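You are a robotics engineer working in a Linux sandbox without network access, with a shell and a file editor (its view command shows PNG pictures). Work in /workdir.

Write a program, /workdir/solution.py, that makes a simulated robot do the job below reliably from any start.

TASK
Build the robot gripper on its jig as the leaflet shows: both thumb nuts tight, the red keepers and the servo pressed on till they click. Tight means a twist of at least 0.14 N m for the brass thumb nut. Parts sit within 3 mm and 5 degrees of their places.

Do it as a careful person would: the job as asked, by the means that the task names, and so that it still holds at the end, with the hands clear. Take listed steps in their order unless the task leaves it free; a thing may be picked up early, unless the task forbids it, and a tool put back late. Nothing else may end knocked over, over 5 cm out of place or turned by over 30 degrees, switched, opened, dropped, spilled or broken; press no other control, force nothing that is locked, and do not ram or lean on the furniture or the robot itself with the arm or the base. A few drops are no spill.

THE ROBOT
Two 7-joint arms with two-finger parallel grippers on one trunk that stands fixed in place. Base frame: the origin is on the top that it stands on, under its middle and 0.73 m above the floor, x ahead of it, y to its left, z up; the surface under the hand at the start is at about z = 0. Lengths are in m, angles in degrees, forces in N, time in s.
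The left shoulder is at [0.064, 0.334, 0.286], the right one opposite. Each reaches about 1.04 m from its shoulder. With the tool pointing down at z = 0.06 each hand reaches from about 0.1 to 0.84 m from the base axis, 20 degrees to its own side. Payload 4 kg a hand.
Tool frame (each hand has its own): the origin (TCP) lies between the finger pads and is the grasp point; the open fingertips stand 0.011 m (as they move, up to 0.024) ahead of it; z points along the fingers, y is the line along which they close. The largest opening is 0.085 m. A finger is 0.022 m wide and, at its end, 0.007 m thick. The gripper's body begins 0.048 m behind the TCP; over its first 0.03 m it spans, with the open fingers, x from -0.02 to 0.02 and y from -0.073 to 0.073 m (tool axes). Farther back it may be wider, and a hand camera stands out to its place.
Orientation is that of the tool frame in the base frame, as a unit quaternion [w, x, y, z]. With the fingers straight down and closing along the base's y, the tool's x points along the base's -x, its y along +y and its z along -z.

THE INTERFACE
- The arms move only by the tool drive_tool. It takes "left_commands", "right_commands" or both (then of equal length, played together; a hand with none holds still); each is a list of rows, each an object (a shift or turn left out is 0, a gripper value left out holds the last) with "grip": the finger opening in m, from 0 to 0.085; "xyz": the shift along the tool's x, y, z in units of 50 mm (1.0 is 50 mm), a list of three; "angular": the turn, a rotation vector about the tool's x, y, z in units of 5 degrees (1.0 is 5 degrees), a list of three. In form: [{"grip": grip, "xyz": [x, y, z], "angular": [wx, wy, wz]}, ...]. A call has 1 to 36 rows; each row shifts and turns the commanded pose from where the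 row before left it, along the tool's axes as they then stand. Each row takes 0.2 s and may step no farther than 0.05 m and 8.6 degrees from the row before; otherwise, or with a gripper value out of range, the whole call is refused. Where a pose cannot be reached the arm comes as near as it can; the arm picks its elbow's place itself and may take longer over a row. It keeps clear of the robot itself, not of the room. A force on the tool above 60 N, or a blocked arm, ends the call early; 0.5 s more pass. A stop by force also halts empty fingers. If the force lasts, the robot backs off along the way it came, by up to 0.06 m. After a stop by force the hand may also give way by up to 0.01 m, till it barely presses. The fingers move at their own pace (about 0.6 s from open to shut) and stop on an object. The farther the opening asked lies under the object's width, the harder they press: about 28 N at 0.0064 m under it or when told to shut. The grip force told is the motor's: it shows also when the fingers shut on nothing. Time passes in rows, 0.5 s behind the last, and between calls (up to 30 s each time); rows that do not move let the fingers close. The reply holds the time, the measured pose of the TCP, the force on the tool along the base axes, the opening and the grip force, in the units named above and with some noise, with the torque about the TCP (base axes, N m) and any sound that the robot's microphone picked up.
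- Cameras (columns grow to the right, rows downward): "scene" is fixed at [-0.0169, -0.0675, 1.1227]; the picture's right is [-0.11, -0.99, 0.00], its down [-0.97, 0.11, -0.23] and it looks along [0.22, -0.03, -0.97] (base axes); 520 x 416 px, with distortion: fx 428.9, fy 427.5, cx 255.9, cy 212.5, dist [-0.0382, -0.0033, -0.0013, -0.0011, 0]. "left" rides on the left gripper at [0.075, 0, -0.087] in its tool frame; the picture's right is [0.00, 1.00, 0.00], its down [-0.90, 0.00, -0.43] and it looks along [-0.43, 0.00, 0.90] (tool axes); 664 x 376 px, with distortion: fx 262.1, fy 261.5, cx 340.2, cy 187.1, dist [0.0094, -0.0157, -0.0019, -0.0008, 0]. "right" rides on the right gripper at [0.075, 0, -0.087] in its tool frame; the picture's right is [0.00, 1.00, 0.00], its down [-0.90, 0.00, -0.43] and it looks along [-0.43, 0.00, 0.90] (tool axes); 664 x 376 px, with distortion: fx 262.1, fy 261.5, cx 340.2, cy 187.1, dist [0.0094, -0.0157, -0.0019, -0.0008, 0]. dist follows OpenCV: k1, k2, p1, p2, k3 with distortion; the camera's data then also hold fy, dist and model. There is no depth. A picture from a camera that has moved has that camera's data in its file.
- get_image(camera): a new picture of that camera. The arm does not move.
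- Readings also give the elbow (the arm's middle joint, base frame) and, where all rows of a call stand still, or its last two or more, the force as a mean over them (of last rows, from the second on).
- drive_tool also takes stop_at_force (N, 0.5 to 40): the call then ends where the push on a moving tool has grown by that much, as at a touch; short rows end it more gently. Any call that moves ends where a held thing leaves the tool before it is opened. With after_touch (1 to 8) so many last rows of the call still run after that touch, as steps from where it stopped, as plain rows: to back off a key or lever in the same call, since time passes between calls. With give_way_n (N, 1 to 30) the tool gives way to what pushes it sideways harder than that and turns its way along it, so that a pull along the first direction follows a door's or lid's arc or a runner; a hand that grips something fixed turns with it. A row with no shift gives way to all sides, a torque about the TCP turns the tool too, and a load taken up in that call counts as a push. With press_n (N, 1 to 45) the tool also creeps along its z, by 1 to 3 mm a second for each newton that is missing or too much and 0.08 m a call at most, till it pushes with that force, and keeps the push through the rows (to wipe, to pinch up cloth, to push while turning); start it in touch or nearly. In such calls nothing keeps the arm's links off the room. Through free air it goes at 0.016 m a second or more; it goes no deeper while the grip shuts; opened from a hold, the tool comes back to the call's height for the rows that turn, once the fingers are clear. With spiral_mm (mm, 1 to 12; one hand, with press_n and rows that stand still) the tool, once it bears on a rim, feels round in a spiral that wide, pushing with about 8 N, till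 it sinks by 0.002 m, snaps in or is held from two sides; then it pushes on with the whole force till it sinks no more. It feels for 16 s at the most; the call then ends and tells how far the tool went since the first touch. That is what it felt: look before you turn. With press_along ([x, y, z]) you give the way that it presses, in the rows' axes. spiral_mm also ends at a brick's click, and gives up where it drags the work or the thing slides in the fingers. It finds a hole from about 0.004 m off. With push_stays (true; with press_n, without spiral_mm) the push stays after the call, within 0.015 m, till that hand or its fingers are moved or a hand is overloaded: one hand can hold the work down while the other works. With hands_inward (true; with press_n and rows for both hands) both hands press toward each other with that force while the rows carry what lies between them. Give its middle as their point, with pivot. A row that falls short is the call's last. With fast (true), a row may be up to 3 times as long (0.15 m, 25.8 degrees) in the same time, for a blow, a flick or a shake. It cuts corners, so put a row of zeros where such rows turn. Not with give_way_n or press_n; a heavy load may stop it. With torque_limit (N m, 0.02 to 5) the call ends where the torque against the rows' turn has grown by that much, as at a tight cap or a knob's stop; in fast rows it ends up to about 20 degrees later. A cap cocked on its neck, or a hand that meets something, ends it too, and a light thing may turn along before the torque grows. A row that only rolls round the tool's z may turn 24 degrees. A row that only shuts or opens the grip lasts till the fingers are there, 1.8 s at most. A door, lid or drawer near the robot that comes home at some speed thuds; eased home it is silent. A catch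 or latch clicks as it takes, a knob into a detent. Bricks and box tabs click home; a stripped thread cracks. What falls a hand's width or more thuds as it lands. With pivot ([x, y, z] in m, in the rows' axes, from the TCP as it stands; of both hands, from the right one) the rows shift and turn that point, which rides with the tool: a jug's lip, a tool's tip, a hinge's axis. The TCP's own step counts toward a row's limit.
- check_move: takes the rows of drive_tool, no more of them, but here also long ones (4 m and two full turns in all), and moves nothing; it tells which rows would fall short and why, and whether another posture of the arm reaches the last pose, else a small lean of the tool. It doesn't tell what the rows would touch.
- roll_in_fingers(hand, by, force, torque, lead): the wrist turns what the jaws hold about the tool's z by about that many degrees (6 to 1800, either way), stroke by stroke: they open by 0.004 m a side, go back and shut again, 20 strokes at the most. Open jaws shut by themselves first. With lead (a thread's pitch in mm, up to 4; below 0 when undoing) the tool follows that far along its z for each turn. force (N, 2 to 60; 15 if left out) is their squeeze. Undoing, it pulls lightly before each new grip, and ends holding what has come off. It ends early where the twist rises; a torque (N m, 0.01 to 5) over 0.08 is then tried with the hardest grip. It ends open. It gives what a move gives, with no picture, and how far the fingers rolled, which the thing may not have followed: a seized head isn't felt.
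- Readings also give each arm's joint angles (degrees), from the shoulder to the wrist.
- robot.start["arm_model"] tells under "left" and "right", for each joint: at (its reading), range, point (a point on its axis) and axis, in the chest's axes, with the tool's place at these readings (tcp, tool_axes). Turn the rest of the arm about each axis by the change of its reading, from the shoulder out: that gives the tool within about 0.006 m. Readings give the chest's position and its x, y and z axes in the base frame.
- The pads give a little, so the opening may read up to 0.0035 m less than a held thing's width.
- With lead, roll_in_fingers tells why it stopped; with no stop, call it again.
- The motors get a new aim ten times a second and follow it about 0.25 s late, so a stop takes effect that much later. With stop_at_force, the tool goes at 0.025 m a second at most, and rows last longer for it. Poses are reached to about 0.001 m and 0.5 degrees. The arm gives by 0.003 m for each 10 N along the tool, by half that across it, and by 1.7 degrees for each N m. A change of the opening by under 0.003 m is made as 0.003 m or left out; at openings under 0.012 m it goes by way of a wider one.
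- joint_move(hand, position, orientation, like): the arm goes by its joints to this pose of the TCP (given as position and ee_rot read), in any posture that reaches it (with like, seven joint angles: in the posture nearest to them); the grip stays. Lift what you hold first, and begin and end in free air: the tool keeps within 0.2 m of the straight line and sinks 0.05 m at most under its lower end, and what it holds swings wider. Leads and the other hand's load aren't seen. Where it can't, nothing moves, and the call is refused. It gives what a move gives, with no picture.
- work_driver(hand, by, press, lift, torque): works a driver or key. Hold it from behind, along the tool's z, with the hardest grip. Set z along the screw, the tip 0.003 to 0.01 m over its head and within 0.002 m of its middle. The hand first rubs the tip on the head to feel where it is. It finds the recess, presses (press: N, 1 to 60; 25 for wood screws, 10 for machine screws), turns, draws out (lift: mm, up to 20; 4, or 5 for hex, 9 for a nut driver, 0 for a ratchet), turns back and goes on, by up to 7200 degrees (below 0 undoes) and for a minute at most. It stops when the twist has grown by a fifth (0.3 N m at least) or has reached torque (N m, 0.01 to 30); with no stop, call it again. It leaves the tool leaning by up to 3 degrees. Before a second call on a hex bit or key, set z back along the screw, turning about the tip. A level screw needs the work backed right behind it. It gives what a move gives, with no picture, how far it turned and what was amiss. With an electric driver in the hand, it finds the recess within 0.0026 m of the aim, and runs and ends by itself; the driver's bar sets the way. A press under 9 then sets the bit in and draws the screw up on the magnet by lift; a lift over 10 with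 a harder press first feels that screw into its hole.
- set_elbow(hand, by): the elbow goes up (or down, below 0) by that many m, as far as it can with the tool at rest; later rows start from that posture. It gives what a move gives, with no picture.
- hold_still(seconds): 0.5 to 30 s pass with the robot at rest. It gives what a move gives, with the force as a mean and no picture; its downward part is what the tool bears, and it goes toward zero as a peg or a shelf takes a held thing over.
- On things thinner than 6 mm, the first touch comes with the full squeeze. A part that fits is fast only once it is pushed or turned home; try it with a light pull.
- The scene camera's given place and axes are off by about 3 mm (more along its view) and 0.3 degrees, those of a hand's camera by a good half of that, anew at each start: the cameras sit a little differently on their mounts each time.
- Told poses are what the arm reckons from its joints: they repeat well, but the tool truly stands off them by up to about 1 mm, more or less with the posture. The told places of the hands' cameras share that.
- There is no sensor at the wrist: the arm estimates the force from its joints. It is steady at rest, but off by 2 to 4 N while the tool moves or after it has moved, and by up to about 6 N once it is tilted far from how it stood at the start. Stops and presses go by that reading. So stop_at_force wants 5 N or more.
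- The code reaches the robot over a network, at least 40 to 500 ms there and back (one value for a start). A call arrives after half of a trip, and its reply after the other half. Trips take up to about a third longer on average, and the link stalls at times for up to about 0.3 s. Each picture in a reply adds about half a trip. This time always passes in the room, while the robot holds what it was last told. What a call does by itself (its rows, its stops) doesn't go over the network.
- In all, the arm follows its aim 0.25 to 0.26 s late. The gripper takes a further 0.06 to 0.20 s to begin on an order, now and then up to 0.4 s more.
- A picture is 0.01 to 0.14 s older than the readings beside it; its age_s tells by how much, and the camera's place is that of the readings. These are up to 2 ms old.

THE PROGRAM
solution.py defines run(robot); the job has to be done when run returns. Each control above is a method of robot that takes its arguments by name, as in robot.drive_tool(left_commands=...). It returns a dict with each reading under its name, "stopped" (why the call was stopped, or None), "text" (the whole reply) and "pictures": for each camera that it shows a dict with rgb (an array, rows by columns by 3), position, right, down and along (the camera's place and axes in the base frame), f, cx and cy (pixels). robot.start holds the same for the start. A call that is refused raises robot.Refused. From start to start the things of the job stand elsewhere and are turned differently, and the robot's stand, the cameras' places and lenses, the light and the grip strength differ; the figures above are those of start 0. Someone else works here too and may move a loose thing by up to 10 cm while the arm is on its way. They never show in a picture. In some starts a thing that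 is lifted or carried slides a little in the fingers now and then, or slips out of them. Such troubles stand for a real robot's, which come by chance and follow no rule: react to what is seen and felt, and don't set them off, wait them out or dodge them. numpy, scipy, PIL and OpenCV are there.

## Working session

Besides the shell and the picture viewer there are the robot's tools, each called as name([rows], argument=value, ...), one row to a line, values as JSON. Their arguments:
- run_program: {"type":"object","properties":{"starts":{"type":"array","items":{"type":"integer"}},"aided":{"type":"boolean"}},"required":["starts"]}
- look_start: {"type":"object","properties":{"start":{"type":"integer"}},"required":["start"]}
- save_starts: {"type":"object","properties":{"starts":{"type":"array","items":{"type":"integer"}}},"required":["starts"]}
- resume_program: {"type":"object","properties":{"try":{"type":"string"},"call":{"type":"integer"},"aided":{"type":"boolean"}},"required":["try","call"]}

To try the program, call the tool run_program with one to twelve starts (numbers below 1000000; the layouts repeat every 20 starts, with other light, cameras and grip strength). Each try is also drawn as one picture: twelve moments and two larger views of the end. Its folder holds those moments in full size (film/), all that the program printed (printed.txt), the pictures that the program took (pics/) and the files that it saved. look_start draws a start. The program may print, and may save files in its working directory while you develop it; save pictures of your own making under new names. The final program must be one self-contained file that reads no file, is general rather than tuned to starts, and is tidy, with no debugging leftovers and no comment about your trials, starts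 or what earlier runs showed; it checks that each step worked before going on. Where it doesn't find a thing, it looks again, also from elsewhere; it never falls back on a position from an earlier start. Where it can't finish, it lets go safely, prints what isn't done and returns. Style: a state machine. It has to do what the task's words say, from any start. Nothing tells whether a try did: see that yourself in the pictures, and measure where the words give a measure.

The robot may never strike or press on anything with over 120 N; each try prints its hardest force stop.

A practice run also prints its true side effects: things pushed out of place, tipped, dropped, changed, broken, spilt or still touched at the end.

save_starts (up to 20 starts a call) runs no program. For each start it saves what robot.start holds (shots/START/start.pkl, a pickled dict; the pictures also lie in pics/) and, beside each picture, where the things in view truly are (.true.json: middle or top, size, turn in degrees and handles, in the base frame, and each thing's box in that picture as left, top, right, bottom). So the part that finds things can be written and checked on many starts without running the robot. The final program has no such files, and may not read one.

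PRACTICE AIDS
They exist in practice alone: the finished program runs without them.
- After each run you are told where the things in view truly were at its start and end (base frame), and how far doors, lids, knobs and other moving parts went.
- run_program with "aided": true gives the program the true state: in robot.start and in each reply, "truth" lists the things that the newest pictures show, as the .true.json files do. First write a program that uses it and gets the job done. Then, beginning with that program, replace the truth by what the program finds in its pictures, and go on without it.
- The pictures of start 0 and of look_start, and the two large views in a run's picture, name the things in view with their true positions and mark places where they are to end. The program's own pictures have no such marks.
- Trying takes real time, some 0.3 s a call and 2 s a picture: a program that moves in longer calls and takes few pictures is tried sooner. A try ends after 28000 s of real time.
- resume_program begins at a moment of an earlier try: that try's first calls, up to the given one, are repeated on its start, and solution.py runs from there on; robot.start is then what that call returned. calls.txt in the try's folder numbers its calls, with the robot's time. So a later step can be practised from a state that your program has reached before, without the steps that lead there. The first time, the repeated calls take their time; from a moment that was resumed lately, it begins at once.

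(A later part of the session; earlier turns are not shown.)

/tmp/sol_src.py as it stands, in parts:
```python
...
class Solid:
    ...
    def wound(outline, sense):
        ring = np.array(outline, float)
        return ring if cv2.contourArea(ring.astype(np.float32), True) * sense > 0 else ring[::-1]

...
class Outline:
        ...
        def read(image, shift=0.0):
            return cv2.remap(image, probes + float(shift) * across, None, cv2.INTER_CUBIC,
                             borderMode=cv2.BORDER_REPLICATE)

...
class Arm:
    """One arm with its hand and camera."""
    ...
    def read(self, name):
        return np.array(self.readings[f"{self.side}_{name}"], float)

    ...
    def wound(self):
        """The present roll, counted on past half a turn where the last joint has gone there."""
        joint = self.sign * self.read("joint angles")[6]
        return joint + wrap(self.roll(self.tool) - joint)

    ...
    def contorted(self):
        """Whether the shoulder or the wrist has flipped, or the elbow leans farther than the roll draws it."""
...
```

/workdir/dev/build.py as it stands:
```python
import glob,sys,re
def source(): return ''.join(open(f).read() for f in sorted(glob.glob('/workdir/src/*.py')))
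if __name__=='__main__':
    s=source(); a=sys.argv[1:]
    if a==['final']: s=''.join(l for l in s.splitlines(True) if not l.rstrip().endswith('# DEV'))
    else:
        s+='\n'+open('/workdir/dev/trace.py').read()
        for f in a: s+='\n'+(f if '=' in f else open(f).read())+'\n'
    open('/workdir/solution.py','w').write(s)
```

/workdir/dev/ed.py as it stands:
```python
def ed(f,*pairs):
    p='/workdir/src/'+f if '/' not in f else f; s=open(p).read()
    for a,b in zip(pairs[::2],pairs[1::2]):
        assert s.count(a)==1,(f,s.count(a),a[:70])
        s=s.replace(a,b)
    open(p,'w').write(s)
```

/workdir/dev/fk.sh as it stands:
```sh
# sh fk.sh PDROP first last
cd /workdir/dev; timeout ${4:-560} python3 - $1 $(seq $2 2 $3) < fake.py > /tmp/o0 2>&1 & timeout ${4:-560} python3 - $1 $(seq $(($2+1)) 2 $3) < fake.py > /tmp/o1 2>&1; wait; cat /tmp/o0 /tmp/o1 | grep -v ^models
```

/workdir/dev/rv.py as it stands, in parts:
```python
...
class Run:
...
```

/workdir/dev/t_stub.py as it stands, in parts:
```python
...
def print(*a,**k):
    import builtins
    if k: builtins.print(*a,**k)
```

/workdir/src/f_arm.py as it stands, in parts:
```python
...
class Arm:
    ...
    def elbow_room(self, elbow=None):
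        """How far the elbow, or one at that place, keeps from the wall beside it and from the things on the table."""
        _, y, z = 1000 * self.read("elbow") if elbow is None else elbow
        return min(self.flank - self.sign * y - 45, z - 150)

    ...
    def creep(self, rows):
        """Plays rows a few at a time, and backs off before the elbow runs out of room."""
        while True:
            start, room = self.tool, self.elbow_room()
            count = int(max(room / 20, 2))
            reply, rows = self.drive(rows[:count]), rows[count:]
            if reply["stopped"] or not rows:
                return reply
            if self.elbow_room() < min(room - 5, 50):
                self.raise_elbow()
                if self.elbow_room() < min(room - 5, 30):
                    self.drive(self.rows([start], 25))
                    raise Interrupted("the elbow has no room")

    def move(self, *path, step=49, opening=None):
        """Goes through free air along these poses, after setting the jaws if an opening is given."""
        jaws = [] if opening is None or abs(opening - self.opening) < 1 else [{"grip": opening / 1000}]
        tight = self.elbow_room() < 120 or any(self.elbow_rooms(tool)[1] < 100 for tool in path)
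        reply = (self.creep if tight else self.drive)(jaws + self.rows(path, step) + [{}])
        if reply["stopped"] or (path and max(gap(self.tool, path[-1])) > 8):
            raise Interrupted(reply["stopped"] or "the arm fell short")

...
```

```bash
cd /workdir; python3 dev/build.py final; cut -c1-220 runs/024_start3/log.txt; cat /tmp/o0 /tmp/o1
```

```text
0 0s STRAIGHTEN right [  15.2    7.    42.4   98.6   -4.9   76.3 -151.9]
2 7s drive left 24 [243. 604. 260.] [0.11 0.35 0.7 ] 334
4 11s drive right 12 [ 488. -330.  239.] [ 0.1  -0.32  0.7 ] 365
5 20s   now [  2.2   5.2   2.7 121.8  -1.1  26.5  61.4] False
7 24s drive right 14 [ 243. -602.  260.] [ 0.1  -0.36  0.7 ] 326
9 28s drive left 12 [400. 200. 231.] [0.13 0.26 0.69] 428
9 28s GOAL left (390 480 170) (-8.62 -8.62) inf
10 28s follow True
11 33s drive left 21 [310. 539. 196.] [0.23 0.28 0.67] 402
12 38s drive left 20 [222. 572. 172.] [0.3  0.42 0.62] 260
13 42s drive left 13 [387. 488. 171.] [0.22 0.64 0.51] 41
14 43s   ! set_elbow {'left hand out of reach, approached as far as the arm can': 'row 1'}
15 46s drive left 11 [222. 572. 173.] [0.1  0.41 0.7 ] 275
15 46s INT the elbow has no room
17 50s drive left 13 [246. 603. 259.] [0.09 0.36 0.7 ] 321
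19 54s drive right 12 [ 400. -200.  229.] [ 0.15 -0.3   0.7 ] 382
19 54s GOAL right (205 96 150) (159.68 -100.09) inf
20 54s   ! check_move {'right hand would fall short': 'row 12, 13, 14, 15, 16, 17, 18 (row 12: joint 4, 5 at its end (1 is at the shoulder); short by 0.009 m and 8.0 degrees; no clear posture reaches the last pose from h
20 54s follow False
21 59s drive right 19 [319.  18. 197.] [ 0.13 -0.29  0.7 ] 392
22 63s   ! drive_tool {'right hand out of reach, approached as far as the arm can': 'row 17 (row 17: joint 4, 5 at its end (1 is at the shoulder); short by 0.009 m and 8.0 degrees)'}
22 63s drive right 19 [284.  96. 182.] [ 0.23 -0.23  0.66] 459
23 64s   ! drive_tool {'right hand out of reach, approached as far as the arm can': 'row 1 (row 1: joint 4, 5 at its end (1 is at the shoulder); short by 0.007 m and 5.0 degrees)'}
23 64s drive right 8 [284.  97. 182.] [ 0.23 -0.23  0.66] 459
23 64s INT the arm fell short
25 72s drive right 31 [ 242. -604.  257.] [-0.06 -0.66  0.51] 20
27 78s drive left 28 [400. 200. 231.] [0.17 0.35 0.69] 337
27 78s GOAL left (570 440 150) (143.72 19.10) 0.45
28 78s follow True
29 83s drive left 16 [573. 424. 152.] [0.27 0.68 0.41] 9
30 86s   ! set_elbow {'left hand out of reach, approached as far as the arm can': 'row 1'}
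31 87s drive left 2 [569. 440. 149.] [0.33 0.58 0.49] 106
31 87s THERE (1.71 0.23)
33 89s drive left 5 [375. 540. 211.] [0.19 0.48 0.66] 208
34 91s drive left 5 [244. 603. 261.] [0.08 0.37 0.7 ] 317
models 1.2652781009674072
9 OK  grasps 18 drops 0 troubles 0 noplan 0 nofollow 0 tight 6 wall 0 reject 0 101s
11 OK  grasps 17 drops 0 troubles 0 noplan 0 nofollow 0 tight 0 wall 0 reject 0 43s
models 1.1736247539520264
10 OK  grasps 24 drops 0 troubles 0 noplan 0 nofollow 0 tight 7 wall 0 reject 0 152s
```

```bash
cd /workdir/dev; python3 - <<'E'
from rv import *
from types import SimpleNamespace as NS
R=Run('024_start3')
for n in range(19,26):
    a=Arm(NS(start=R.rd[0]),'right',R.rd[n]); print(n,a.read('joint angles'),a.read('elbow'),a.contorted(),round(a.wound()))
E
cat /tmp/o0 /tmp/o1; grep -h -B1 TIGHT /tmp/fake{0,1,2,7,9,10}.txt | grep -v "^--" | grep TIGHT | head -40 | tr '\n' ';'
```

```text
19 [ 19.9  12.8  -1.1 107.3   0.5  59.9  -0.4] [ 0.15 -0.3   0.7 ] False 0
20 [ 19.9  12.8  -1.1 107.3   0.5  59.9  -0.4] [ 0.15 -0.3   0.7 ] False 0
21 [ 32.4  11.  -12.4 131.  -59.2  13.2 -66.6] [ 0.13 -0.29  0.7 ] True 61
22 [  33.7   28.3  -26.4  144.9 -175.4   44.8  -77.4] [ 0.23 -0.23  0.66] True 95
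23 [  33.3   28.7  -26.6  144.7 -174.8   44.9  -77.9] [ 0.23 -0.23  0.66] True 95
24 [  33.3   28.7  -26.6  144.7 -174.8   44.9  -77.9] [ 0.23 -0.23  0.66] True 95
25 [-107.4   58.4 -113.3  107.9 -128.   -99.5   18.4] [-0.06 -0.66  0.51] True 95
models 1.2652781009674072
9 OK  grasps 18 drops 0 troubles 0 noplan 0 nofollow 0 tight 6 wall 0 reject 0 101s
11 OK  grasps 17 drops 0 troubles 0 noplan 0 nofollow 0 tight 0 wall 0 reject 0 43s
13 OK  grasps 18 drops 0 troubles 0 noplan 0 nofollow 0 tight 0 wall 0 reject 0 71s
15 OK  grasps 17 drops 0 troubles 0 noplan 0 nofollow 0 tight 6 wall 0 reject 0 63s
17 OK  grasps 19 drops 0 troubles 0 noplan 0 nofollow 0 tight 0 wall 0 reject 0 79s
19 OK  grasps 17 drops 0 troubles 0 noplan 0 nofollow 0 tight 0 wall 0 reject 0 54s
models 1.1736247539520264
10 OK  grasps 24 drops 0 troubles 0 noplan 0 nofollow 0 tight 7 wall 0 reject 0 152s
12 OK  grasps 17 drops 0 troubles 0 noplan 0 nofollow 0 tight 0 wall 0 reject 0 51s
14 OK  grasps 17 drops 0 troubles 0 noplan 0 nofollow 0 tight 0 wall 0 reject 0 42s
16 OK  grasps 16 drops 0 troubles 0 noplan 0 nofollow 0 tight 0 wall 0 reject 0 40s
18 OK  grasps 16 drops 0 troubles 0 noplan 0 nofollow 0 tight 0 wall 0 reject 0 46s
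TIGHT [279.  53.] 13;TIGHT [316.  42.] 2;TIGHT [328.  60.] 1;TIGHT [317.  69.] 17;TIGHT [266.  45.] 12;TIGHT [346.  34.] 2;TIGHT [364.  52.] 1;TIGHT [298.  61.] 19;TIGHT [196.  58.] 19;TIGHT [177.  54.] 2;TIGHT [172.  54.] 1;TIGHT [184.  68.] 16;TIGHT [177.  90.] 12;TIGHT [159.  96.] 2;TIGHT [155.  63.] 8;TIGHT [139.  57.] 2;TIGHT [163.  84.] 1;TIGHT [181.  95.] 16;TIGHT [204.  87.] 17;TIGHT [184.  84.] 2;TIGHT [179.  84.] 1;TIGHT [193.  92.] 19;TIGHT [206.  63.] 14;TIGHT [213.  63.] 2;TIGHT [222.  66.] 1;TIGHT [245.  77.] 16;TIGHT [353.  70.] 2;TIGHT [366.  94.] 1;TIGHT [352.  81.] 20;TIGHT [337.  71.] 2;TIGHT [346.  93.] 1;TIGHT [192.  54.] 18;TIGHT [188.  61.] 2;TIGHT [188.  66.] 1;TIGHT [198.  66.] 15;
```

```bash
cd /workdir/dev; python3 - <<'E'
from ed import ed
ed('f_arm.py',"count = int(max(room / 20, 2))","count = int(max(room / 35, 2))",
"tight = self.elbow_room() < 120 or any(","tight = self.elbow_room() < 120 or self.contorted() or any(")
E
cd ..; python3 dev/build.py final; grep -n "truth\|log(\|DEV" solution.py; awk 'length>125' solution.py | wc -l; python3 -m pyflakes solution.py 2>&1 | head; python3 -c "import solution; print('ok')"; rm -rf __pycache__; wc -l solution.py; cp solution.py /tmp/solution_025.py; rm -rf /tmp/src_025; cp -r src /tmp/src_025; sed -n '/def creep/,/def settle/p' solution.py; cd dev; (STUB=1 ALARM=90 sh fk.sh 0 0 39 1800 > /tmp/fk_stub.txt 2>&1 &)
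```

```text
988:                yield abs(np.log(radius / usual)), view, middle, radius
0
python3.13: No module named pyflakes
ok
2145 solution.py
    def creep(self, rows):
        """Plays rows a few at a time, and backs off before the elbow runs out of room."""
        while True:
            start, room = self.tool, self.elbow_room()
            count = int(max(room / 35, 2))
            reply, rows = self.drive(rows[:count]), rows[count:]
            if reply["stopped"] or not rows:
                return reply
            if self.elbow_room() < min(room - 5, 50):
                self.raise_elbow()
                if self.elbow_room() < min(room - 5, 30):
                    self.drive(self.rows([start], 25))
                    raise Interrupted("the elbow has no room")

    def move(self, *path, step=49, opening=None):
        """Goes through free air along these poses, after setting the jaws if an opening is given."""
        jaws = [] if opening is None or abs(opening - self.opening) < 1 else [{"grip": opening / 1000}]
        tight = self.elbow_room() < 120 or self.contorted() or any(self.elbow_rooms(tool)[1] < 100 for tool in path)
        reply = (self.creep if tight else self.drive)(jaws + self.rows(path, step) + [{}])
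        if reply["stopped"] or (path and max(gap(self.tool, path[-1])) > 8):
            raise Interrupted(reply["stopped"] or "the arm fell short")

    def settle(self, goal, point=(0, 0, 20)):
```

```bash
cd /workdir; cmp solution.py /tmp/solution_025.py && echo same; ls runs | tail -3; cat /tmp/o0 /tmp/o1
```

```text
same
023_start7
023_start8
024_start3
models 1.149263620376587
0 OK  grasps 3 drops 1 troubles -1 noplan 0 nofollow 0 tight 4 wall 0 reject 0 26s
2 OK  grasps 3 drops 1 troubles 0 noplan 0 nofollow 0 tight 7 wall 0 reject 0 34s
4 OK  grasps 3 drops 1 troubles -1 noplan 0 nofollow 0 tight 0 wall 0 reject 0 19s
6 OK  grasps 3 drops 1 troubles -1 noplan 0 nofollow 0 tight 0 wall 0 reject 0 21s
8 OK  grasps 3 drops 1 troubles -1 noplan 0 nofollow 0 tight 0 wall 0 reject 0 18s
10 OK  grasps 3 drops 1 troubles -1 noplan 0 nofollow 0 tight 4 wall 0 reject 0 11s
12 OK  grasps 3 drops 1 troubles 0 noplan 0 nofollow 0 tight 6 wall 0 reject 0 27s
14 OK  grasps 3 drops 1 troubles -1 noplan 0 nofollow 0 tight 4 wall 0 reject 0 16s
16 OK  grasps 3 drops 1 troubles -1 noplan 0 nofollow 0 tight 0 wall 0 reject 0 20s
models 1.1258928775787354
1 OK  grasps 3 drops 1 troubles -1 noplan 0 nofollow 0 tight 3 wall 0 reject 0 19s
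3 OK  grasps 3 drops 1 troubles -1 noplan 0 nofollow 0 tight 8 wall 0 reject 0 14s
5 OK  grasps 4 drops 1 troubles -1 noplan 0 nofollow 0 tight 0 wall 0 reject 0 28s
7 OK  grasps 3 drops 1 troubles -1 noplan 0 nofollow 0 tight 1 wall 0 reject 0 21s
9 OK  grasps 2 drops 1 troubles -1 noplan 0 nofollow 0 tight 3 wall 0 reject 0 7s
11 OK  grasps 3 drops 1 troubles -1 noplan 0 nofollow 0 tight 3 wall 0 reject 0 21s
13 OK  grasps 3 drops 1 troubles -1 noplan 0 nofollow 0 tight 4 wall 0 reject 0 19s
15 OK  grasps 3 drops 1 troubles -1 noplan 0 nofollow 0 tight 0 wall 0 reject 0 23s
17 OK  grasps 3 drops 1 troubles -1 noplan 0 nofollow 0 tight 0 wall 0 reject 0 24s
```

run_program(starts=[41,42,44,45,47,52,56,58,63,66,70,75])

```text
start 41: the program ran to its end; ended at 1796 s after 691 calls; force stops 0; side effects: none; picture: runs/025_start41/film.png
truly, at the start (base frame, m): white palm plate middle [0.184, 0.379, 0.03], turned 174.0 degrees; yellow-dot gripper finger middle [0.293, 0.414, 0.025], turned 174.0 degrees; orange link middle [0.232, -0.323, 0.009], turned -87.0 degrees; blue-dot gripper finger middle [0.269, 0.067, 0.026], turned -170.0 degrees; blue gear arm middle [0.315, -0.232, 0.017], turned -125.0 degrees; orange link middle [0.305, -0.336, 0.009], turned -86.0 degrees; aluminium wrist stub middle [0.365, -0.104, 0.012], turned 52.0 degrees; white cover plate middle [0.325, 0.265, 0.02], turned 180.0 degrees; red pin keeper middle [0.236, -0.405, 0.009], turned 2.0 degrees; red pin keeper middle [0.291, -0.425, 0.011], turned -90.0 degrees; brass thumb nut middle [0.26, -0.107, 0.015], turned -62.0 degrees; brass thumb nut middle [0.442, 0.058, 0.007], turned 138.0 degrees; black servo middle [0.363, -0.408, 0.023], turned 44.0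 degrees; leaflet middle [0.575, -0.027, 0.133], turned -89.0 degrees
truly, at the end (base frame, m): white palm plate middle [0.27, 0.01, 0.029], turned -180.0 degrees; yellow-dot gripper finger middle [0.311, -0.081, 0.023], turned 166.0 degrees; yellow gear arm middle [0.3, -0.022, 0.028], turned -179.0 degrees; orange link middle [0.242, -0.054, 0.025], turned 34.0 degrees; blue-dot gripper finger middle [0.229, -0.081, 0.023], turned -166.0 degrees; blue gear arm middle [0.24, -0.022, 0.025], turned 179.0 degrees; orange link middle [0.299, -0.054, 0.025], turned -35.0 degrees; aluminium wrist stub middle [0.269, 0.074, 0.025], turned -179.0 degrees; white cover plate middle [0.273, 0.01, 0.037], turned -180.0 degrees; red pin keeper middle [0.218, -0.053, 0.034], turned 14.0 degrees; red pin keeper middle [0.322, -0.053, 0.034], turned 166.0 degrees; brass thumb nut middle [0.269, 0.07, 0.045], turned -167.0 degrees; brass thumb nut middle [0.27, 0.024, 0.045], turned 8.0 degrees; black servo middle [0.276, -0.012, 0.054], turned -180.0 degrees
Trouble in state 'carry': stopped in row 14 (right hand): the held thing left the tool; the commanded pose is now the measured one
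Trouble in state 'carry': stopped in row 8 (right hand): the held thing left the tool; the commanded pose is now the measured one
Trouble in state 'carry': stopped in row 6 (right hand): the held thing left the tool; the commanded pose is now the measured one
The gripper is built.

start 42: the program ran to its end; ended at 1188 s after 523 calls; force stops 0; side effects: none; picture: runs/025_start42/film.png
truly, at the start (base frame, m): white palm plate middle [0.318, 0.11, 0.034], turned 46.0 degrees; yellow-dot gripper finger middle [0.52, 0.303, 0.015], turned 12.0 degrees; orange link middle [0.282, -0.315, 0.009], turned -92.0 degrees; blue-dot gripper finger middle [0.515, 0.387, 0.021], turned -86.0 degrees; blue gear arm middle [0.365, -0.256, 0.017], turned -109.0 degrees; orange link middle [0.341, -0.344, 0.01], turned -91.0 degrees; aluminium wrist stub middle [0.349, 0.467, 0.011], turned 130.0 degrees; white cover plate middle [0.474, 0.053, 0.008], turned 5.0 degrees; red pin keeper middle [0.27, -0.425, 0.017], turned 0.0 degrees; red pin keeper middle [0.32, -0.425, 0.017], turned 0.0 degrees; brass thumb nut middle [0.371, -0.369, 0.011], turned -32.0 degrees; brass thumb nut middle [0.411, -0.048, 0.007], turned 54.0 degrees; black servo middle [0.462, -0.077, 0.019], turned 121.0 degrees; leaflet middle [0.624, 0.0, 0.133], turned -90.0 degrees
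truly, at the end (base frame, m): white palm plate middle [0.32, 0.01, 0.029], turned 180.0 degrees; yellow-dot gripper finger middle [0.361, -0.081, 0.023], turned 166.0 degrees; yellow gear arm middle [0.35, -0.023, 0.028], turned -179.0 degrees; orange link middle [0.291, -0.054, 0.025], turned -145.0 degrees; blue-dot gripper finger middle [0.279, -0.081, 0.023], turned -166.0 degrees; blue gear arm middle [0.29, -0.022, 0.025], turned 180.0 degrees; orange link middle [0.348, -0.054, 0.025], turned -34.0 degrees; aluminium wrist stub middle [0.32, 0.074, 0.025], turned -180.0 degrees; white cover plate middle [0.323, 0.009, 0.037], turned 180.0 degrees; red pin keeper middle [0.372, -0.053, 0.034], turned 166.0 degrees; red pin keeper middle [0.268, -0.053, 0.034], turned 15.0 degrees; brass thumb nut middle [0.321, 0.07, 0.045], turned -92.0 degrees; brass thumb nut middle [0.32, 0.024, 0.045], turned 154.0 degrees; black servo middle [0.326, -0.013, 0.054], turned 180.0 degrees
The gripper is built.

start 44: the program ran to its end; ended at 1320 s after 540 calls; force stops 0; side effects: none; picture: runs/025_start44/film.png
truly, at the start (base frame, m): white palm plate middle [0.232, 0.302, 0.03], turned -45.0 degrees; yellow-dot gripper finger middle [0.335, 0.282, 0.019], turned 176.0 degrees; yellow gear arm middle [0.544, -0.252, 0.008], turned 165.0 degrees; orange link middle [0.363, -0.308, 0.009], turned -106.0 degrees; blue-dot gripper finger middle [0.271, 0.453, 0.027], turned 131.0 degrees; blue gear arm middle [0.361, -0.19, 0.017], turned -122.0 degrees; orange link middle [0.432, -0.294, 0.009], turned -60.0 degrees; aluminium wrist stub middle [0.431, 0.284, 0.016], turned -152.0 degrees; white cover plate middle [0.218, 0.08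, 0.013], turned 165.0 degrees; red pin keeper middle [0.304, -0.281, 0.009], turned 1.0 degrees; red pin keeper middle [0.282, -0.372, 0.012], turned 0.0 degrees; brass thumb nut middle [0.181, -0.029, 0.007], turned -10.0 degrees; brass thumb nut middle [0.364, -0.059, 0.015], turned 19.0 degrees; black servo middle [0.35, -0.012, 0.027], turned -21.0 degrees; leaflet middle [0.612, 0.173, 0.133], turned -89.0 degrees
truly, at the end (base frame, m): white palm plate middle [0.32, 0.06, 0.029], turned 180.0 degrees; yellow-dot gripper finger middle [0.36, -0.031, 0.023], turned 166.0 degrees; yellow gear arm middle [0.35, 0.028, 0.028], turned -180.0 degrees; orange link middle [0.349, -0.004, 0.025], turned -36.0 degrees; blue-dot gripper finger middle [0.279, -0.031, 0.023], turned -166.0 degrees; blue gear arm middle [0.29, 0.029, 0.025], turned 180.0 degrees; orange link middle [0.291, -0.004, 0.025], turned -145.0 degrees; aluminium wrist stub middle [0.32, 0.124, 0.025], turned -180.0 degrees; white cover plate middle [0.323, 0.06, 0.037], turned -180.0 degrees; red pin keeper middle [0.268, -0.003, 0.034], turned 14.0 degrees; red pin keeper middle [0.372, -0.004, 0.034], turned 166.0 degrees; brass thumb nut middle [0.32, 0.12, 0.045], turned -134.0 degrees; brass thumb nut middle [0.32, 0.074, 0.045], turned -69.0 degrees; black servo middle [0.326, 0.038, 0.054], turned -180.0 degrees
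The gripper is built.

start 45: the program ran to its end; ended at 1401 s after 597 calls; force stops 0; side effects: none; picture: runs/025_start45/film.png
truly, at the start (base frame, m): white palm plate middle [0.269, 0.324, 0.033], turned 47.0 degrees; yellow-dot gripper finger middle [0.405, 0.329, 0.023], turned 12.0 degrees; yellow gear arm middle [0.36, -0.45, 0.008], turned 174.0 degrees; orange link middle [0.382, -0.333, 0.009], turned -108.0 degrees; blue-dot gripper finger middle [0.354, 0.152, 0.023], turned 179.0 degrees; blue gear arm middle [0.361, -0.183, 0.017], turned -129.0 degrees; orange link middle [0.29, -0.295, 0.01], turned -98.0 degrees; aluminium wrist stub middle [0.439, 0.204, 0.011], turned 40.0 degrees; white cover plate middle [0.227, 0.201, 0.014], turned 96.0 degrees; red pin keeper middle [0.27, -0.375, 0.017], turned 0.0 degrees; red pin keeper middle [0.333, -0.359, 0.009], turned 3.0 degrees; brass thumb nut middle [0.178, -0.392, 0.007], turned -165.0 degrees; black servo middle [0.344, -0.003, 0.027], turned 68.0 degrees; leaflet middle [0.619, 0.056, 0.133], turned -89.0 degrees
truly, at the end (base frame, m): white palm plate middle [0.32, 0.06, 0.029], turned -180.0 degrees; yellow-dot gripper finger middle [0.361, -0.031, 0.023], turned 166.0 degrees; yellow gear arm middle [0.35, 0.028, 0.028], turned -180.0 degrees; orange link middle [0.292, -0.004, 0.025], turned -145.0 degrees; blue-dot gripper finger middle [0.28, -0.031, 0.023], turned -166.0 degrees; blue gear arm middle [0.29, 0.029, 0.025], turned -180.0 degrees; orange link middle [0.349, -0.004, 0.025], turned -36.0 degrees; aluminium wrist stub middle [0.319, 0.124, 0.025], turned -179.0 degrees; white cover plate middle [0.323, 0.06, 0.037], turned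 -179.0 degrees; red pin keeper middle [0.372, -0.004, 0.034], turned 166.0 degrees; red pin keeper middle [0.268, -0.003, 0.034], turned -166.0 degrees; brass thumb nut middle [0.32, 0.12, 0.045], turned -157.0 degrees; brass thumb nut middle [0.32, 0.074, 0.045], turned -169.0 degrees; black servo middle [0.326, 0.038, 0.054], turned -179.0 degrees
Trouble in state 'carry': stopped in row 10 (right hand): the held thing left the tool; the commanded pose is now the measured one
Trouble in state 'carry': stopped in row 17 (right hand): the held thing left the tool; the commanded pose is now the measured one
The gripper is built.

start 47: the program ran to its end; ended at 1459 s after 599 calls; force stops 0; side effects: none; picture: runs/025_start47/film.png
truly, at the start (base frame, m): white palm plate middle [0.208, 0.378, 0.023], turned -171.0 degrees; yellow-dot gripper finger middle [0.446, 0.392, 0.027], turned -15.0 degrees; yellow gear arm middle [0.443, -0.353, 0.017], turned 117.0 degrees; orange link middle [0.283, -0.35, 0.009], turned -93.0 degrees; blue-dot gripper finger middle [0.545, 0.337, 0.015], turned -141.0 degrees; blue gear arm middle [0.361, -0.235, 0.017], turned -127.0 degrees; orange link middle [0.343, -0.339, 0.01], turned -78.0 degrees; aluminium wrist stub middle [0.244, 0.114, 0.013], turned -105.0 degrees; white cover plate middle [0.359, 0.313, 0.02], turned -8.0 degrees; red pin keeper middle [0.27, -0.425, 0.017], turned 0.0 degrees; red pin keeper middle [0.359, -0.42, 0.009], turned -17.0 degrees; brass thumb nut middle [0.336, 0.106, 0.015], turned 95.0 degrees; brass thumb nut middle [0.462, -0.194, 0.011], turned 9.0 degrees; black servo middle [0.454, -0.236, 0.023], turned -4.0 degrees; leaflet middle [0.613,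 -0.045, 0.133], turned -86.0 degrees
truly, at the end (base frame, m): white palm plate middle [0.32, 0.01, 0.029], turned 180.0 degrees; yellow-dot gripper finger middle [0.361, -0.081, 0.023], turned 166.0 degrees; yellow gear arm middle [0.35, -0.022, 0.028], turned -179.0 degrees; orange link middle [0.291, -0.054, 0.025], turned -144.0 degrees; blue-dot gripper finger middle [0.279, -0.081, 0.023], turned -166.0 degrees; blue gear arm middle [0.29, -0.022, 0.025], turned -180.0 degrees; orange link middle [0.348, -0.054, 0.025], turned -34.0 degrees; aluminium wrist stub middle [0.32, 0.074, 0.025], turned 180.0 degrees; white cover plate middle [0.323, 0.01, 0.037], turned 180.0 degrees; red pin keeper middle [0.372, -0.053, 0.034], turned 166.0 degrees; red pin keeper middle [0.268, -0.054, 0.034], turned 14.0 degrees; brass thumb nut middle [0.32, 0.024, 0.045], turned 36.0 degrees; brass thumb nut middle [0.32, 0.07, 0.045], turned -24.0 degrees; black servo middle [0.326, -0.012, 0.054], turned 180.0 degrees
The gripper is built.

start 52: the program ran to its end; ended at 1288 s after 528 calls; force stops 0; side effects: none; picture: runs/025_start52/film.png
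truly, at the start (base frame, m): white palm plate middle [0.272, 0.306, 0.033], turned 134.0 degrees; yellow-dot gripper finger middle [0.231, 0.459, 0.018], turned 18.0 degrees; orange link middle [0.261, -0.309, 0.009], turned -99.0 degrees; blue-dot gripper finger middle [0.376, 0.03, 0.023], turned 120.0 degrees; blue gear arm middle [0.365, -0.231, 0.017], turned -125.0 degrees; orange link middle [0.37, -0.326, 0.009], turned -97.0 degrees; aluminium wrist stub middle [0.435, 0.504, 0.01], turned -113.0 degrees; white cover plate middle [0.454, 0.35, 0.015], turned 70.0 degrees; red pin keeper middle [0.32, -0.35, 0.017], turned -3.0 degrees; red pin keeper middle [0.36, -0.406, 0.009], turned -8.0 degrees; brass thumb nut middle [0.536, -0.283, 0.007], turned -143.0 degrees; brass thumb nut middle [0.372, -0.069, 0.015], turned -18.0 degrees; black servo middle [0.45, -0.435, 0.023], turned -76.0 degrees; leaflet middle [0.625, -0.014, 0.133], turned -91.0 degrees
truly, at the end (base frame, m): white palm plate middle [0.32, 0.01, 0.029], turned -180.0 degrees; yellow-dot gripper finger middle [0.361, -0.081, 0.023], turned 166.0 degrees; yellow gear arm middle [0.35, -0.022, 0.028], turned -180.0 degrees; orange link middle [0.291, -0.054, 0.025], turned -146.0 degrees; blue-dot gripper finger middle [0.279, -0.081, 0.023], turned -166.0 degrees; blue gear arm middle [0.29, -0.021, 0.025], turned 180.0 degrees; orange link middle [0.349, -0.054, 0.025], turned -35.0 degrees; aluminium wrist stub middle [0.32, 0.074, 0.025], turned -180.0 degrees; white cover plate middle [0.323, 0.01, 0.037], turned -180.0 degrees; red pin keeper middle [0.268, -0.053, 0.034], turned 13.0 degrees; red pin keeper middle [0.372, -0.053, 0.034], turned -14.0 degrees; black servo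 middle [0.326, -0.012, 0.054], turned -179.0 degrees
The gripper is built.

start 56: the program ran to its end; ended at 1205 s after 518 calls; force stops 0; side effects: none; picture: runs/025_start56/film.png
truly, at the start (base frame, m): white palm plate middle [0.331, 0.369, 0.033], turned -162.0 degrees; yellow-dot gripper finger middle [0.403, 0.536, 0.017], turned -151.0 degrees; yellow gear arm middle [0.532, -0.222, 0.008], turned -42.0 degrees; orange link middle [0.258, -0.279, 0.009], turned -89.0 degrees; blue-dot gripper finger middle [0.437, 0.229, 0.019], turned -77.0 degrees; blue gear arm middle [0.358, -0.173, 0.017], turned -121.0 degrees; orange link middle [0.404, -0.266, 0.009], turned -95.0 degrees; white cover plate middle [0.34, 0.127, 0.016], turned 95.0 degrees; red pin keeper middle [0.27, -0.375, 0.017], turned 0.0 degrees; red pin keeper middle [0.358, -0.354, 0.009], turned 4.0 degrees; brass thumb nut middle [0.484, 0.003, 0.007], turned 125.0 degrees; brass thumb nut middle [0.451, -0.203, 0.011], turned 89.0 degrees; black servo middle [0.226, -0.196, 0.013], turned 80.0 degrees; leaflet middle [0.617, 0.116, 0.133], turned -91.0 degrees
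truly, at the end (base frame, m): white palm plate middle [0.32, 0.06, 0.029], turned 180.0 degrees; yellow-dot gripper finger middle [0.361, -0.031, 0.023], turned 166.0 degrees; yellow gear arm middle [0.35, 0.027, 0.028], turned -179.0 degrees; orange link middle [0.291, -0.004, 0.025], turned 35.0 degrees; blue-dot gripper finger middle [0.279, -0.031, 0.023], turned -167.0 degrees; blue gear arm middle [0.29, 0.028, 0.025], turned 180.0 degrees; orange link middle [0.348, -0.004, 0.025], turned -34.0 degrees; aluminium wrist stub middle [0.321, 0.124, 0.025], turned -180.0 degrees; white cover plate middle [0.323, 0.06, 0.037], turned 179.0 degrees; red pin keeper middle [0.268, -0.004, 0.034], turned 13.0 degrees; red pin keeper middle [0.372, -0.003, 0.034], turned 166.0 degrees; brass thumb nut middle [0.321, 0.12, 0.045], turned -50.0 degrees; brass thumb nut middle [0.32, 0.074, 0.045], turned 11.0 degrees; black servo middle [0.326, 0.038, 0.054], turned 180.0 degrees
The gripper is built.

start 58: the program ran to its end; ended at 1472 s after 542 calls; force stops 0; side effects: none; picture: runs/025_start58/film.png
truly, at the start (base frame, m): white palm plate middle [0.227, 0.254, 0.03], turned -104.0 degrees; yellow-dot gripper finger middle [0.28, 0.443, 0.016], turned 64.0 degrees; yellow gear arm middle [0.198, 0.085, 0.008], turned -41.0 degrees; orange link middle [0.285, -0.399, 0.009], turned -85.0 degrees; blue-dot gripper finger middle [0.531, 0.346, 0.015], turned -36.0 degrees; blue gear arm middle [0.37, -0.272, 0.017], turned -125.0 degrees; orange link middle [0.305, -0.299, 0.009], turned -93.0 degrees; aluminium wrist stub middle [0.408, -0.002, 0.011], turned 3.0 degrees; white cover plate middle [0.381, 0.236, 0.02],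 turned 166.0 degrees; red pin keeper middle [0.27, -0.475, 0.017], turned 0.0 degrees; red pin keeper middle [0.32, -0.475, 0.017], turned 0.0 degrees; brass thumb nut middle [0.388, -0.429, 0.014], turned -41.0 degrees; brass thumb nut middle [0.437, -0.467, 0.011], turned -81.0 degrees; black servo middle [0.121, -0.176, 0.019], turned 135.0 degrees; leaflet middle [0.611, -0.031, 0.133], turned -91.0 degrees
truly, at the end (base frame, m): white palm plate middle [0.32, -0.04, 0.029], turned 180.0 degrees; yellow-dot gripper finger middle [0.361, -0.131, 0.023], turned 166.0 degrees; yellow gear arm middle [0.35, -0.072, 0.028], turned 180.0 degrees; orange link middle [0.349, -0.103, 0.025], turned -34.0 degrees; blue-dot gripper finger middle [0.279, -0.131, 0.023], turned -166.0 degrees; blue gear arm middle [0.29, -0.071, 0.025], turned 180.0 degrees; orange link middle [0.291, -0.103, 0.025], turned -145.0 degrees; aluminium wrist stub middle [0.32, 0.024, 0.025], turned -180.0 degrees; white cover plate middle [0.323, -0.04, 0.037], turned 179.0 degrees; red pin keeper middle [0.372, -0.103, 0.034], turned 166.0 degrees; red pin keeper middle [0.268, -0.103, 0.034], turned 14.0 degrees; brass thumb nut middle [0.32, 0.02, 0.045], turned -126.0 degrees; black servo middle [0.326, -0.062, 0.054], turned 180.0 degrees
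The gripper is built.

start 63: the program ran to its end; ended at 1519 s after 572 calls; force stops 0; side effects: none; picture: runs/025_start63/film.png
truly, at the start (base frame, m): white palm plate middle [0.225, 0.219, 0.033], turned -45.0 degrees; yellow gear arm middle [0.396, -0.064, 0.008], turned -95.0 degrees; orange link middle [0.305, -0.412, 0.009], turned -96.0 degrees; blue-dot gripper finger middle [0.315, 0.061, 0.023], turned 178.0 degrees; blue gear arm middle [0.323, -0.269, 0.017], turned -125.0 degrees; orange link middle [0.237, -0.359, 0.009], turned -92.0 degrees; aluminium wrist stub middle [0.211, -0.188, 0.014], turned 22.0 degrees; white cover plate middle [0.208, 0.051, 0.016], turned -153.0 degrees; red pin keeper middle [0.22, -0.475, 0.017], turned 0.0 degrees; red pin keeper middle [0.27, -0.475, 0.017], turned 0.0 degrees; brass thumb nut middle [0.386, -0.366, 0.011], turned 36.0 degrees; brass thumb nut middle [0.255, -0.068, 0.017], turned 43.0 degrees; leaflet middle [0.568, -0.091, 0.133], turned -91.0 degrees
truly, at the end (base frame, m): white palm plate middle [0.27, -0.04, 0.029], turned -180.0 degrees; yellow-dot gripper finger middle [0.311, -0.131, 0.023], turned 166.0 degrees; yellow gear arm middle [0.3, -0.072, 0.028], turned 180.0 degrees; orange link middle [0.299, -0.104, 0.025], turned -35.0 degrees; blue-dot gripper finger middle [0.229, -0.131, 0.023], turned -166.0 degrees; blue gear arm middle [0.24, -0.072, 0.025], turned -180.0 degrees; orange link middle [0.241, -0.104, 0.025], turned -145.0 degrees; aluminium wrist stub middle [0.269, 0.024, 0.025], turned -179.0 degrees; white cover plate middle [0.273, -0.04, 0.037], turned -179.0 degrees; red pin keeper middle [0.218, -0.104, 0.034], turned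 -166.0 degrees; red pin keeper middle [0.322, -0.103, 0.034], turned 166.0 degrees; brass thumb nut middle [0.27, 0.02, 0.045], turned -17.0 degrees; brass thumb nut middle [0.27, -0.026, 0.045], turned 100.0 degrees; black servo middle [0.276, -0.062, 0.054], turned -180.0 degrees
The gripper is built.

start 66: the program ran to its end; ended at 1285 s after 596 calls; force stops 0; side effects: none; picture: runs/025_start66/film.png
truly, at the start (base frame, m): white palm plate middle [0.232, 0.167, 0.028], turned 83.0 degrees; yellow-dot gripper finger middle [0.246, 0.63, 0.015], turned -96.0 degrees; yellow gear arm middle [0.341, 0.258, 0.019], turned 140.0 degrees; orange link middle [0.283, -0.169, 0.009], turned -95.0 degrees; blue-dot gripper finger middle [0.21, 0.364, 0.015], turned 16.0 degrees; blue gear arm middle [0.363, -0.087, 0.017], turned -124.0 degrees; orange link middle [0.441, -0.091, 0.009], turned -59.0 degrees; aluminium wrist stub middle [0.351, 0.114, 0.018], turned 165.0 degrees; white cover plate middle [0.417, 0.577, 0.012], turned 80.0 degrees; red pin keeper middle [0.369, -0.186, 0.009], turned 13.0 degrees; red pin keeper middle [0.418, -0.166, 0.009], turned 11.0 degrees; brass thumb nut middle [0.322, 0.018, 0.015], turned -83.0 degrees; brass thumb nut middle [0.481, 0.187, 0.007], turned 71.0 degrees; black servo middle [0.152, -0.215, 0.019], turned -43.0 degrees; leaflet middle [0.622, 0.162, 0.133], turned -90.0 degrees
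truly, at the end (base frame, m): white palm plate middle [0.32, 0.16, 0.029], turned 179.0 degrees; yellow-dot gripper finger middle [0.361, 0.069, 0.023], turned 166.0 degrees; yellow gear arm middle [0.35, 0.128, 0.028], turned 180.0 degrees; orange link middle [0.348, 0.096, 0.025], turned 146.0 degrees; blue-dot gripper finger middle [0.279, 0.069, 0.023], turned -166.0 degrees; blue gear arm middle [0.29, 0.129, 0.025], turned 180.0 degrees; orange link middle [0.291, 0.096, 0.025], turned -145.0 degrees; aluminium wrist stub middle [0.32, 0.224, 0.025], turned -179.0 degrees; white cover plate middle [0.323, 0.16, 0.037], turned 180.0 degrees; red pin keeper middle [0.268, 0.097, 0.034], turned 14.0 degrees; red pin keeper middle [0.372, 0.097, 0.034], turned -14.0 degrees; brass thumb nut middle [0.321, 0.22, 0.045], turned 65.0 degrees; brass thumb nut middle [0.32, 0.174, 0.045], turned 67.0 degrees; black servo middle [0.326, 0.138, 0.054], turned 180.0 degrees
Trouble in state 'carry': stopped in row 14 (left hand): the held thing left the tool; the commanded pose is now the measured one
The gripper is built.

start 70: the program ran to its end; ended at 2228 s after 1135 calls; force stops 0; side effects: none; picture: runs/025_start70/film.png
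truly, at the start (base frame, m): white palm plate middle [0.247, 0.468, 0.033], turned 78.0 degrees; yellow-dot gripper finger middle [0.26, 0.326, 0.014], turned 10.0 degrees; yellow gear arm middle [0.34, -0.19, 0.016], turned -54.0 degrees; orange link middle [0.24, -0.204, 0.01], turned -86.0 degrees; blue-dot gripper finger middle [0.483, 0.49, 0.017], turned 97.0 degrees; blue gear arm middle [0.31, -0.073, 0.017], turned -129.0 degrees; orange link middle [0.282, -0.193, 0.009], turned -91.0 degrees; aluminium wrist stub middle [0.283, 0.159, 0.018], turned 109.0 degrees; white cover plate middle [0.207, 0.25, 0.017], turned 96.0 degrees; red pin keeper middle [0.22, -0.275, 0.017], turned 0.0 degrees; red pin keeper middle [0.27, -0.275, 0.017], turned 0.0 degrees; brass thumb nut middle [0.48, -0.139, 0.007], turned -121.0 degrees; brass thumb nut middle [0.212, -0.32, 0.007], turned 23.0 degrees; black servo middle [0.253, 0.069, 0.027], turned -76.0 degrees; leaflet middle [0.58, 0.149, 0.133], turned -91.0 degrees
truly, at the end (base frame, m): white palm plate middle [0.27, 0.16, 0.029], turned -180.0 degrees; yellow-dot gripper finger middle [0.311, 0.069, 0.023], turned 166.0 degrees; yellow gear arm middle [0.3, 0.128, 0.028], turned -180.0 degrees; orange link middle [0.299, 0.096, 0.025], turned -35.0 degrees; blue-dot gripper finger middle [0.23, 0.069, 0.023], turned -166.0 degrees; blue gear arm middle [0.24, 0.128, 0.025], turned 180.0 degrees; orange link middle [0.242, 0.096, 0.025], turned 35.0 degrees; aluminium wrist stub middle [0.27, 0.224, 0.025], turned -180.0 degrees; white cover plate middle [0.273, 0.16, 0.037], turned -180.0 degrees; red pin keeper middle [0.322, 0.096, 0.034], turned -14.0 degrees; red pin keeper middle [0.218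, 0.096, 0.034], turned 14.0 degrees; brass thumb nut middle [0.27, 0.174, 0.045], turned -117.0 degrees; brass thumb nut middle [0.27, 0.22, 0.045], turned 6.0 degrees; black servo middle [0.276, 0.138, 0.054], turned -180.0 degrees
Trouble in state 'put_aside': stopped in row 10 (left hand): the held thing left the tool; the commanded pose is now the measured one
The gripper is built.

start 75: the program ran to its end; ended at 1495 s after 573 calls; force stops 0; side effects: none; picture: runs/025_start75/film.png
truly, at the start (base frame, m): white palm plate middle [0.278, 0.393, 0.033], turned -95.0 degrees; yellow-dot gripper finger middle [0.316, 0.123, 0.023], turned -127.0 degrees; yellow gear arm middle [0.236, -0.094, 0.014], turned -169.0 degrees; orange link middle [0.283, -0.253, 0.009], turned -90.0 degrees; blue-dot gripper finger middle [0.398, 0.476, 0.025], turned -73.0 degrees; blue gear arm middle [0.362, -0.13, 0.017], turned -139.0 degrees; orange link middle [0.378, -0.242, 0.009], turned -119.0 degrees; aluminium wrist stub middle [0.41, 0.266, 0.01], turned -94.0 degrees; white cover plate middle [0.237, 0.484, 0.017], turned 92.0 degrees; red pin keeper middle [0.27, -0.325, 0.017], turned 0.0 degrees; red pin keeper middle [0.352, -0.32, 0.009], turned -3.0 degrees; brass thumb nut middle [0.229, -0.014, 0.007], turned 136.0 degrees; brass thumb nut middle [0.426, -0.252, 0.011], turned -78.0 degrees; black servo middle [0.178, -0.352, 0.019], turned -81.0 degrees; leaflet middle [0.62, 0.05, 0.133], turned -87.0 degrees
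truly, at the end (base frame, m): white palm plate middle [0.32, 0.11, 0.029], turned -180.0 degrees; yellow-dot gripper finger middle [0.361, 0.019, 0.023], turned 166.0 degrees; yellow gear arm middle [0.35, 0.078, 0.028], turned -179.0 degrees; orange link middle [0.292, 0.046, 0.025], turned 34.0 degrees; blue-dot gripper finger middle [0.279, 0.019, 0.023], turned -166.0 degrees; blue gear arm middle [0.29, 0.078, 0.025], turned 179.0 degrees; orange link middle [0.349, 0.046, 0.025], turned -35.0 degrees; aluminium wrist stub middle [0.321, 0.174, 0.025], turned 179.0 degrees; white cover plate middle [0.324, 0.11, 0.037], turned 180.0 degrees; red pin keeper middle [0.268, 0.047, 0.034], turned 14.0 degrees; red pin keeper middle [0.372, 0.047, 0.034], turned 166.0 degrees; brass thumb nut middle [0.32, 0.17, 0.045], turned 26.0 degrees; brass thumb nut middle [0.32, 0.124, 0.045], turned -171.0 degrees; black servo middle [0.326, 0.088, 0.054], turned 180.0 degrees
Trouble in state 'put_aside': stopped in row 30 (right hand): the held thing left the tool; the commanded pose is now the measured one
The gripper is built.
```

```bash
cd /workdir; head -5 runs/025_start70/calls.txt | cut -c1-250; grep -m3 roll_in runs/025_start52/calls.txt | cut -c1-300; for d in runs/025_start*; do echo "$d rolls $(grep -c roll_in $d/calls.txt) torque $(grep roll_in $d/calls.txt | grep -c 'rose to the torque') leant $(grep -ci 'leant\|blocked' $d/calls.txt) elbow $(grep -c set_elbow $d/calls.txt) jm $(grep -c joint_move $d/calls.txt) snap $(grep -ci 'snap\|click' $d/calls.txt) press $(grep -c press_n $d/calls.txt) chk $(grep -c check_move $d/calls.txt) pics $(ls $d/pics/*.png | wc -l)"; done; cat /tmp/fk_stub.txt | awk '{print $2}' | sort | uniq -c; grep -v " OK " /tmp/fk_stub.txt
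```

```text
1 1.9 s check_move
2 5.5 s drive_tool
3 5.6 s check_move
4 8.8 s drive_tool
5 8.8 s get_image
441 830.5 s roll_in_fingers
443 889.0 s roll_in_fingers
445 947.1 s roll_in_fingers
runs/025_start41 rolls 10 torque 0 leant 0 elbow 0 jm 5 snap 0 press 0 chk 131 pics 142
runs/025_start42 rolls 10 torque 0 leant 0 elbow 0 jm 1 snap 0 press 0 chk 104 pics 109
runs/025_start44 rolls 10 torque 0 leant 0 elbow 0 jm 2 snap 0 press 0 chk 102 pics 112
runs/025_start45 rolls 10 torque 0 leant 0 elbow 0 jm 2 snap 0 press 0 chk 115 pics 127
runs/025_start47 rolls 10 torque 0 leant 0 elbow 0 jm 3 snap 0 press 0 chk 115 pics 116
runs/025_start52 rolls 10 torque 0 leant 0 elbow 0 jm 7 snap 0 press 0 chk 104 pics 103
runs/025_start56 rolls 10 torque 0 leant 0 elbow 0 jm 4 snap 0 press 0 chk 105 pics 106
runs/025_start58 rolls 10 torque 0 leant 0 elbow 0 jm 4 snap 0 press 0 chk 105 pics 113
runs/025_start63 rolls 9 torque 0 leant 0 elbow 0 jm 3 snap 0 press 0 chk 115 pics 119
runs/025_start66 rolls 10 torque 0 leant 0 elbow 0 jm 2 snap 0 press 0 chk 121 pics 124
runs/025_start70 rolls 10 torque 0 leant 0 elbow 0 jm 2 snap 0 press 0 chk 231 pics 256
runs/025_start75 rolls 10 torque 0 leant 0 elbow 0 jm 4 snap 0 press 0 chk 114 pics 116
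     44 
      3 "/tmp/sol_src.py",
     11 "<stdin>",
      1 'clip',
      1 +=
      1 1].max(0)
      2 =
     11 FAIL
     29 OK
      1 _amin(a,
      1 _norm_dispatcher(x,
      1 _ptp_dispatcher(a,
      1 _round_dispatcher(a,
      1 _wrapfunc(obj,
      1 along
      1 line
      1 np.radians(degrees))[0]
      1 um.clip(a,
      1 v
                   ~~~~~~~~~~~~~~^^^^^^^^^^^^^^^^^^^^^^^^^^^
    s = (x.conj() * x).real
         ~~~~~~^^
  File "<stdin>", line 4, in h_
TimeoutError

32 FAIL wrist stub grasps 0 drops 1 troubles 1 noplan 0 nofollow 0 tight 0 wall 0 reject 0 90s
~~~~~~~~~~^^^^^^^^^^^^^^
    def _norm_dispatcher(x, ord=None, axis=None, keepdims=None):
    
  File "<stdin>", line 4, in h_
TimeoutError

36 FAIL wrist stub grasps 0 drops 1 troubles -1 noplan 0 nofollow 0 tight 0 wall 0 reject 0 90s
^^^^^^^^^^^^^^^^^^^^^^^^^^^^^^
    def _round_dispatcher(a, decimals=None, out=None):
    
  File "<stdin>", line 4, in h_
TimeoutError

38 FAIL wrist stub grasps 0 drops 1 troubles -1 noplan 0 nofollow 0 tight 0 wall 0 reject 0 90s
))
           ~~~~~~^^^
    def _ptp_dispatcher(a, axis=None, out=None, keepdims=None):
    
  File "<stdin>", line 4, in h_
TimeoutError

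19 FAIL wrist stub grasps 1 drops 1 troubles 6 noplan 0 nofollow 2 tight 4 wall 0 reject 0 90s
[:, 1].max(0)
                ~~~~~~~~~~~~~~~^^^
    def _amin(a, axis=None, out=None, keepdims=False,
    
  File "<stdin>", line 4, in h_
TimeoutError

21 FAIL wrist stub grasps 0 drops 1 troubles 12 noplan 0 nofollow 0 tight 0 wall 0 reject 0 90s
^^^^^^^^^^^^^^^^^^
  File "/tmp/sol_src.py", line 1160, in links
    reach, along = np.clip(np.linalg.norm(span), 150, self.UPPER_ARM + self.FOREARM - 1), unit(span)
                   ~~~~~~~^^^^^^^^^^^^^^^^^^^^^^^^^^^^^^^^^^^^^^^^^^^^^^^^^^^^^^^^^^^^^^
  File "<stdin>", line 4, in h_
TimeoutError

27 FAIL wrist stub grasps 2 drops 1 troubles -1 noplan 0 nofollow 0 tight 2 wall 0 reject 0 90s
    axis = tuple(normalize_axis_index(ax, ndim, argname) for ax in axis)
                 ~~~~~~~~~~~~~~~~~~~~^^^^^^^^^^^^^^^^^^^
  File "<stdin>", line 4, in h_
TimeoutError

29 FAIL wrist stub grasps 0 drops 1 troubles -1 noplan 0 nofollow 0 tight 0 wall 0 reject 0 90s
func(a, 'clip', a_min, a_max, out=out, **kwargs)
    def _wrapfunc(obj, method, *args, **kwds):
    
  File "<stdin>", line 4, in h_
TimeoutError

31 FAIL wrist stub grasps 0 drops 1 troubles -1 noplan 0 nofollow 0 tight 0 wall 0 reject 0 90s
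wds)
    return um.clip(a, min, max, out=out, **kwargs)
           ~~~~~~~^^^^^^^^^^^^^^^^^^^^^^^^^^^^^^^^
  File "<stdin>", line 4, in h_
TimeoutError

33 FAIL wrist stub grasps 0 drops 1 troubles -1 noplan 0 nofollow 0 tight 0 wall 0 reject 0 90s
 hold)
                                   ~~~~~~~~~~~^^^^^^^^^^^^^^^^^^^^^^^^^^^^^^^^^^^^^^^^^^^^^^^^^^^^^^^^^^
  File "/tmp/sol_src.py", line 1714, in laying
    options += zip(costs, tops, falls - lowest)
               ~~~^^^^^^^^^^^^^^^^^^^^^^^^^^^^^
  File "<stdin>", line 4, in h_
TimeoutError

35 FAIL wrist stub grasps 1 drops 1 troubles -1 noplan 0 nofollow 0 tight 3 wall 0 reject 0 90s
* np.radians(degrees))[0]
                         ~~~~^^^^^^
  File "/tmp/sol_src.py", line 25, in unit
    return v / np.maximum(np.linalg.norm(v, axis=-1, keepdims=True), 1e-9)
               ~~~~~~~~~~^^^^^^^^^^^^^^^^^^^^^^^^^^^^^^^^^^^^^^^^^^^^^^^^^
  File "<stdin>", line 4, in h_
TimeoutError

39 FAIL wrist stub grasps 1 drops 1 troubles -1 noplan 0 nofollow 0 tight 3 wall 0 reject 0 90s
```

```bash
cd /workdir/dev; python3 - <<'E'
from v import *
import cv2,os,numpy as np
ims=[]
for s in (41,42,44,45,47,52,56,58,63,66,70,75):
    F=sorted(glob.glob(f'/workdir/runs/025_start{s}/pics/*.png'),key=lambda f:int(os.path.basename(f).split('_')[0]))
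    a=cv2.imread(F[-1])[20:340,130:550].copy(); cv2.putText(a,str(s),(5,25),0,.8,(0,255,255),2); ims.append(a)
cv2.imwrite('/workdir/view/a.png',np.vstack([np.hstack(ims[i:i+4]) for i in (0,4,8)]))
E
```

```text
(no output)
```

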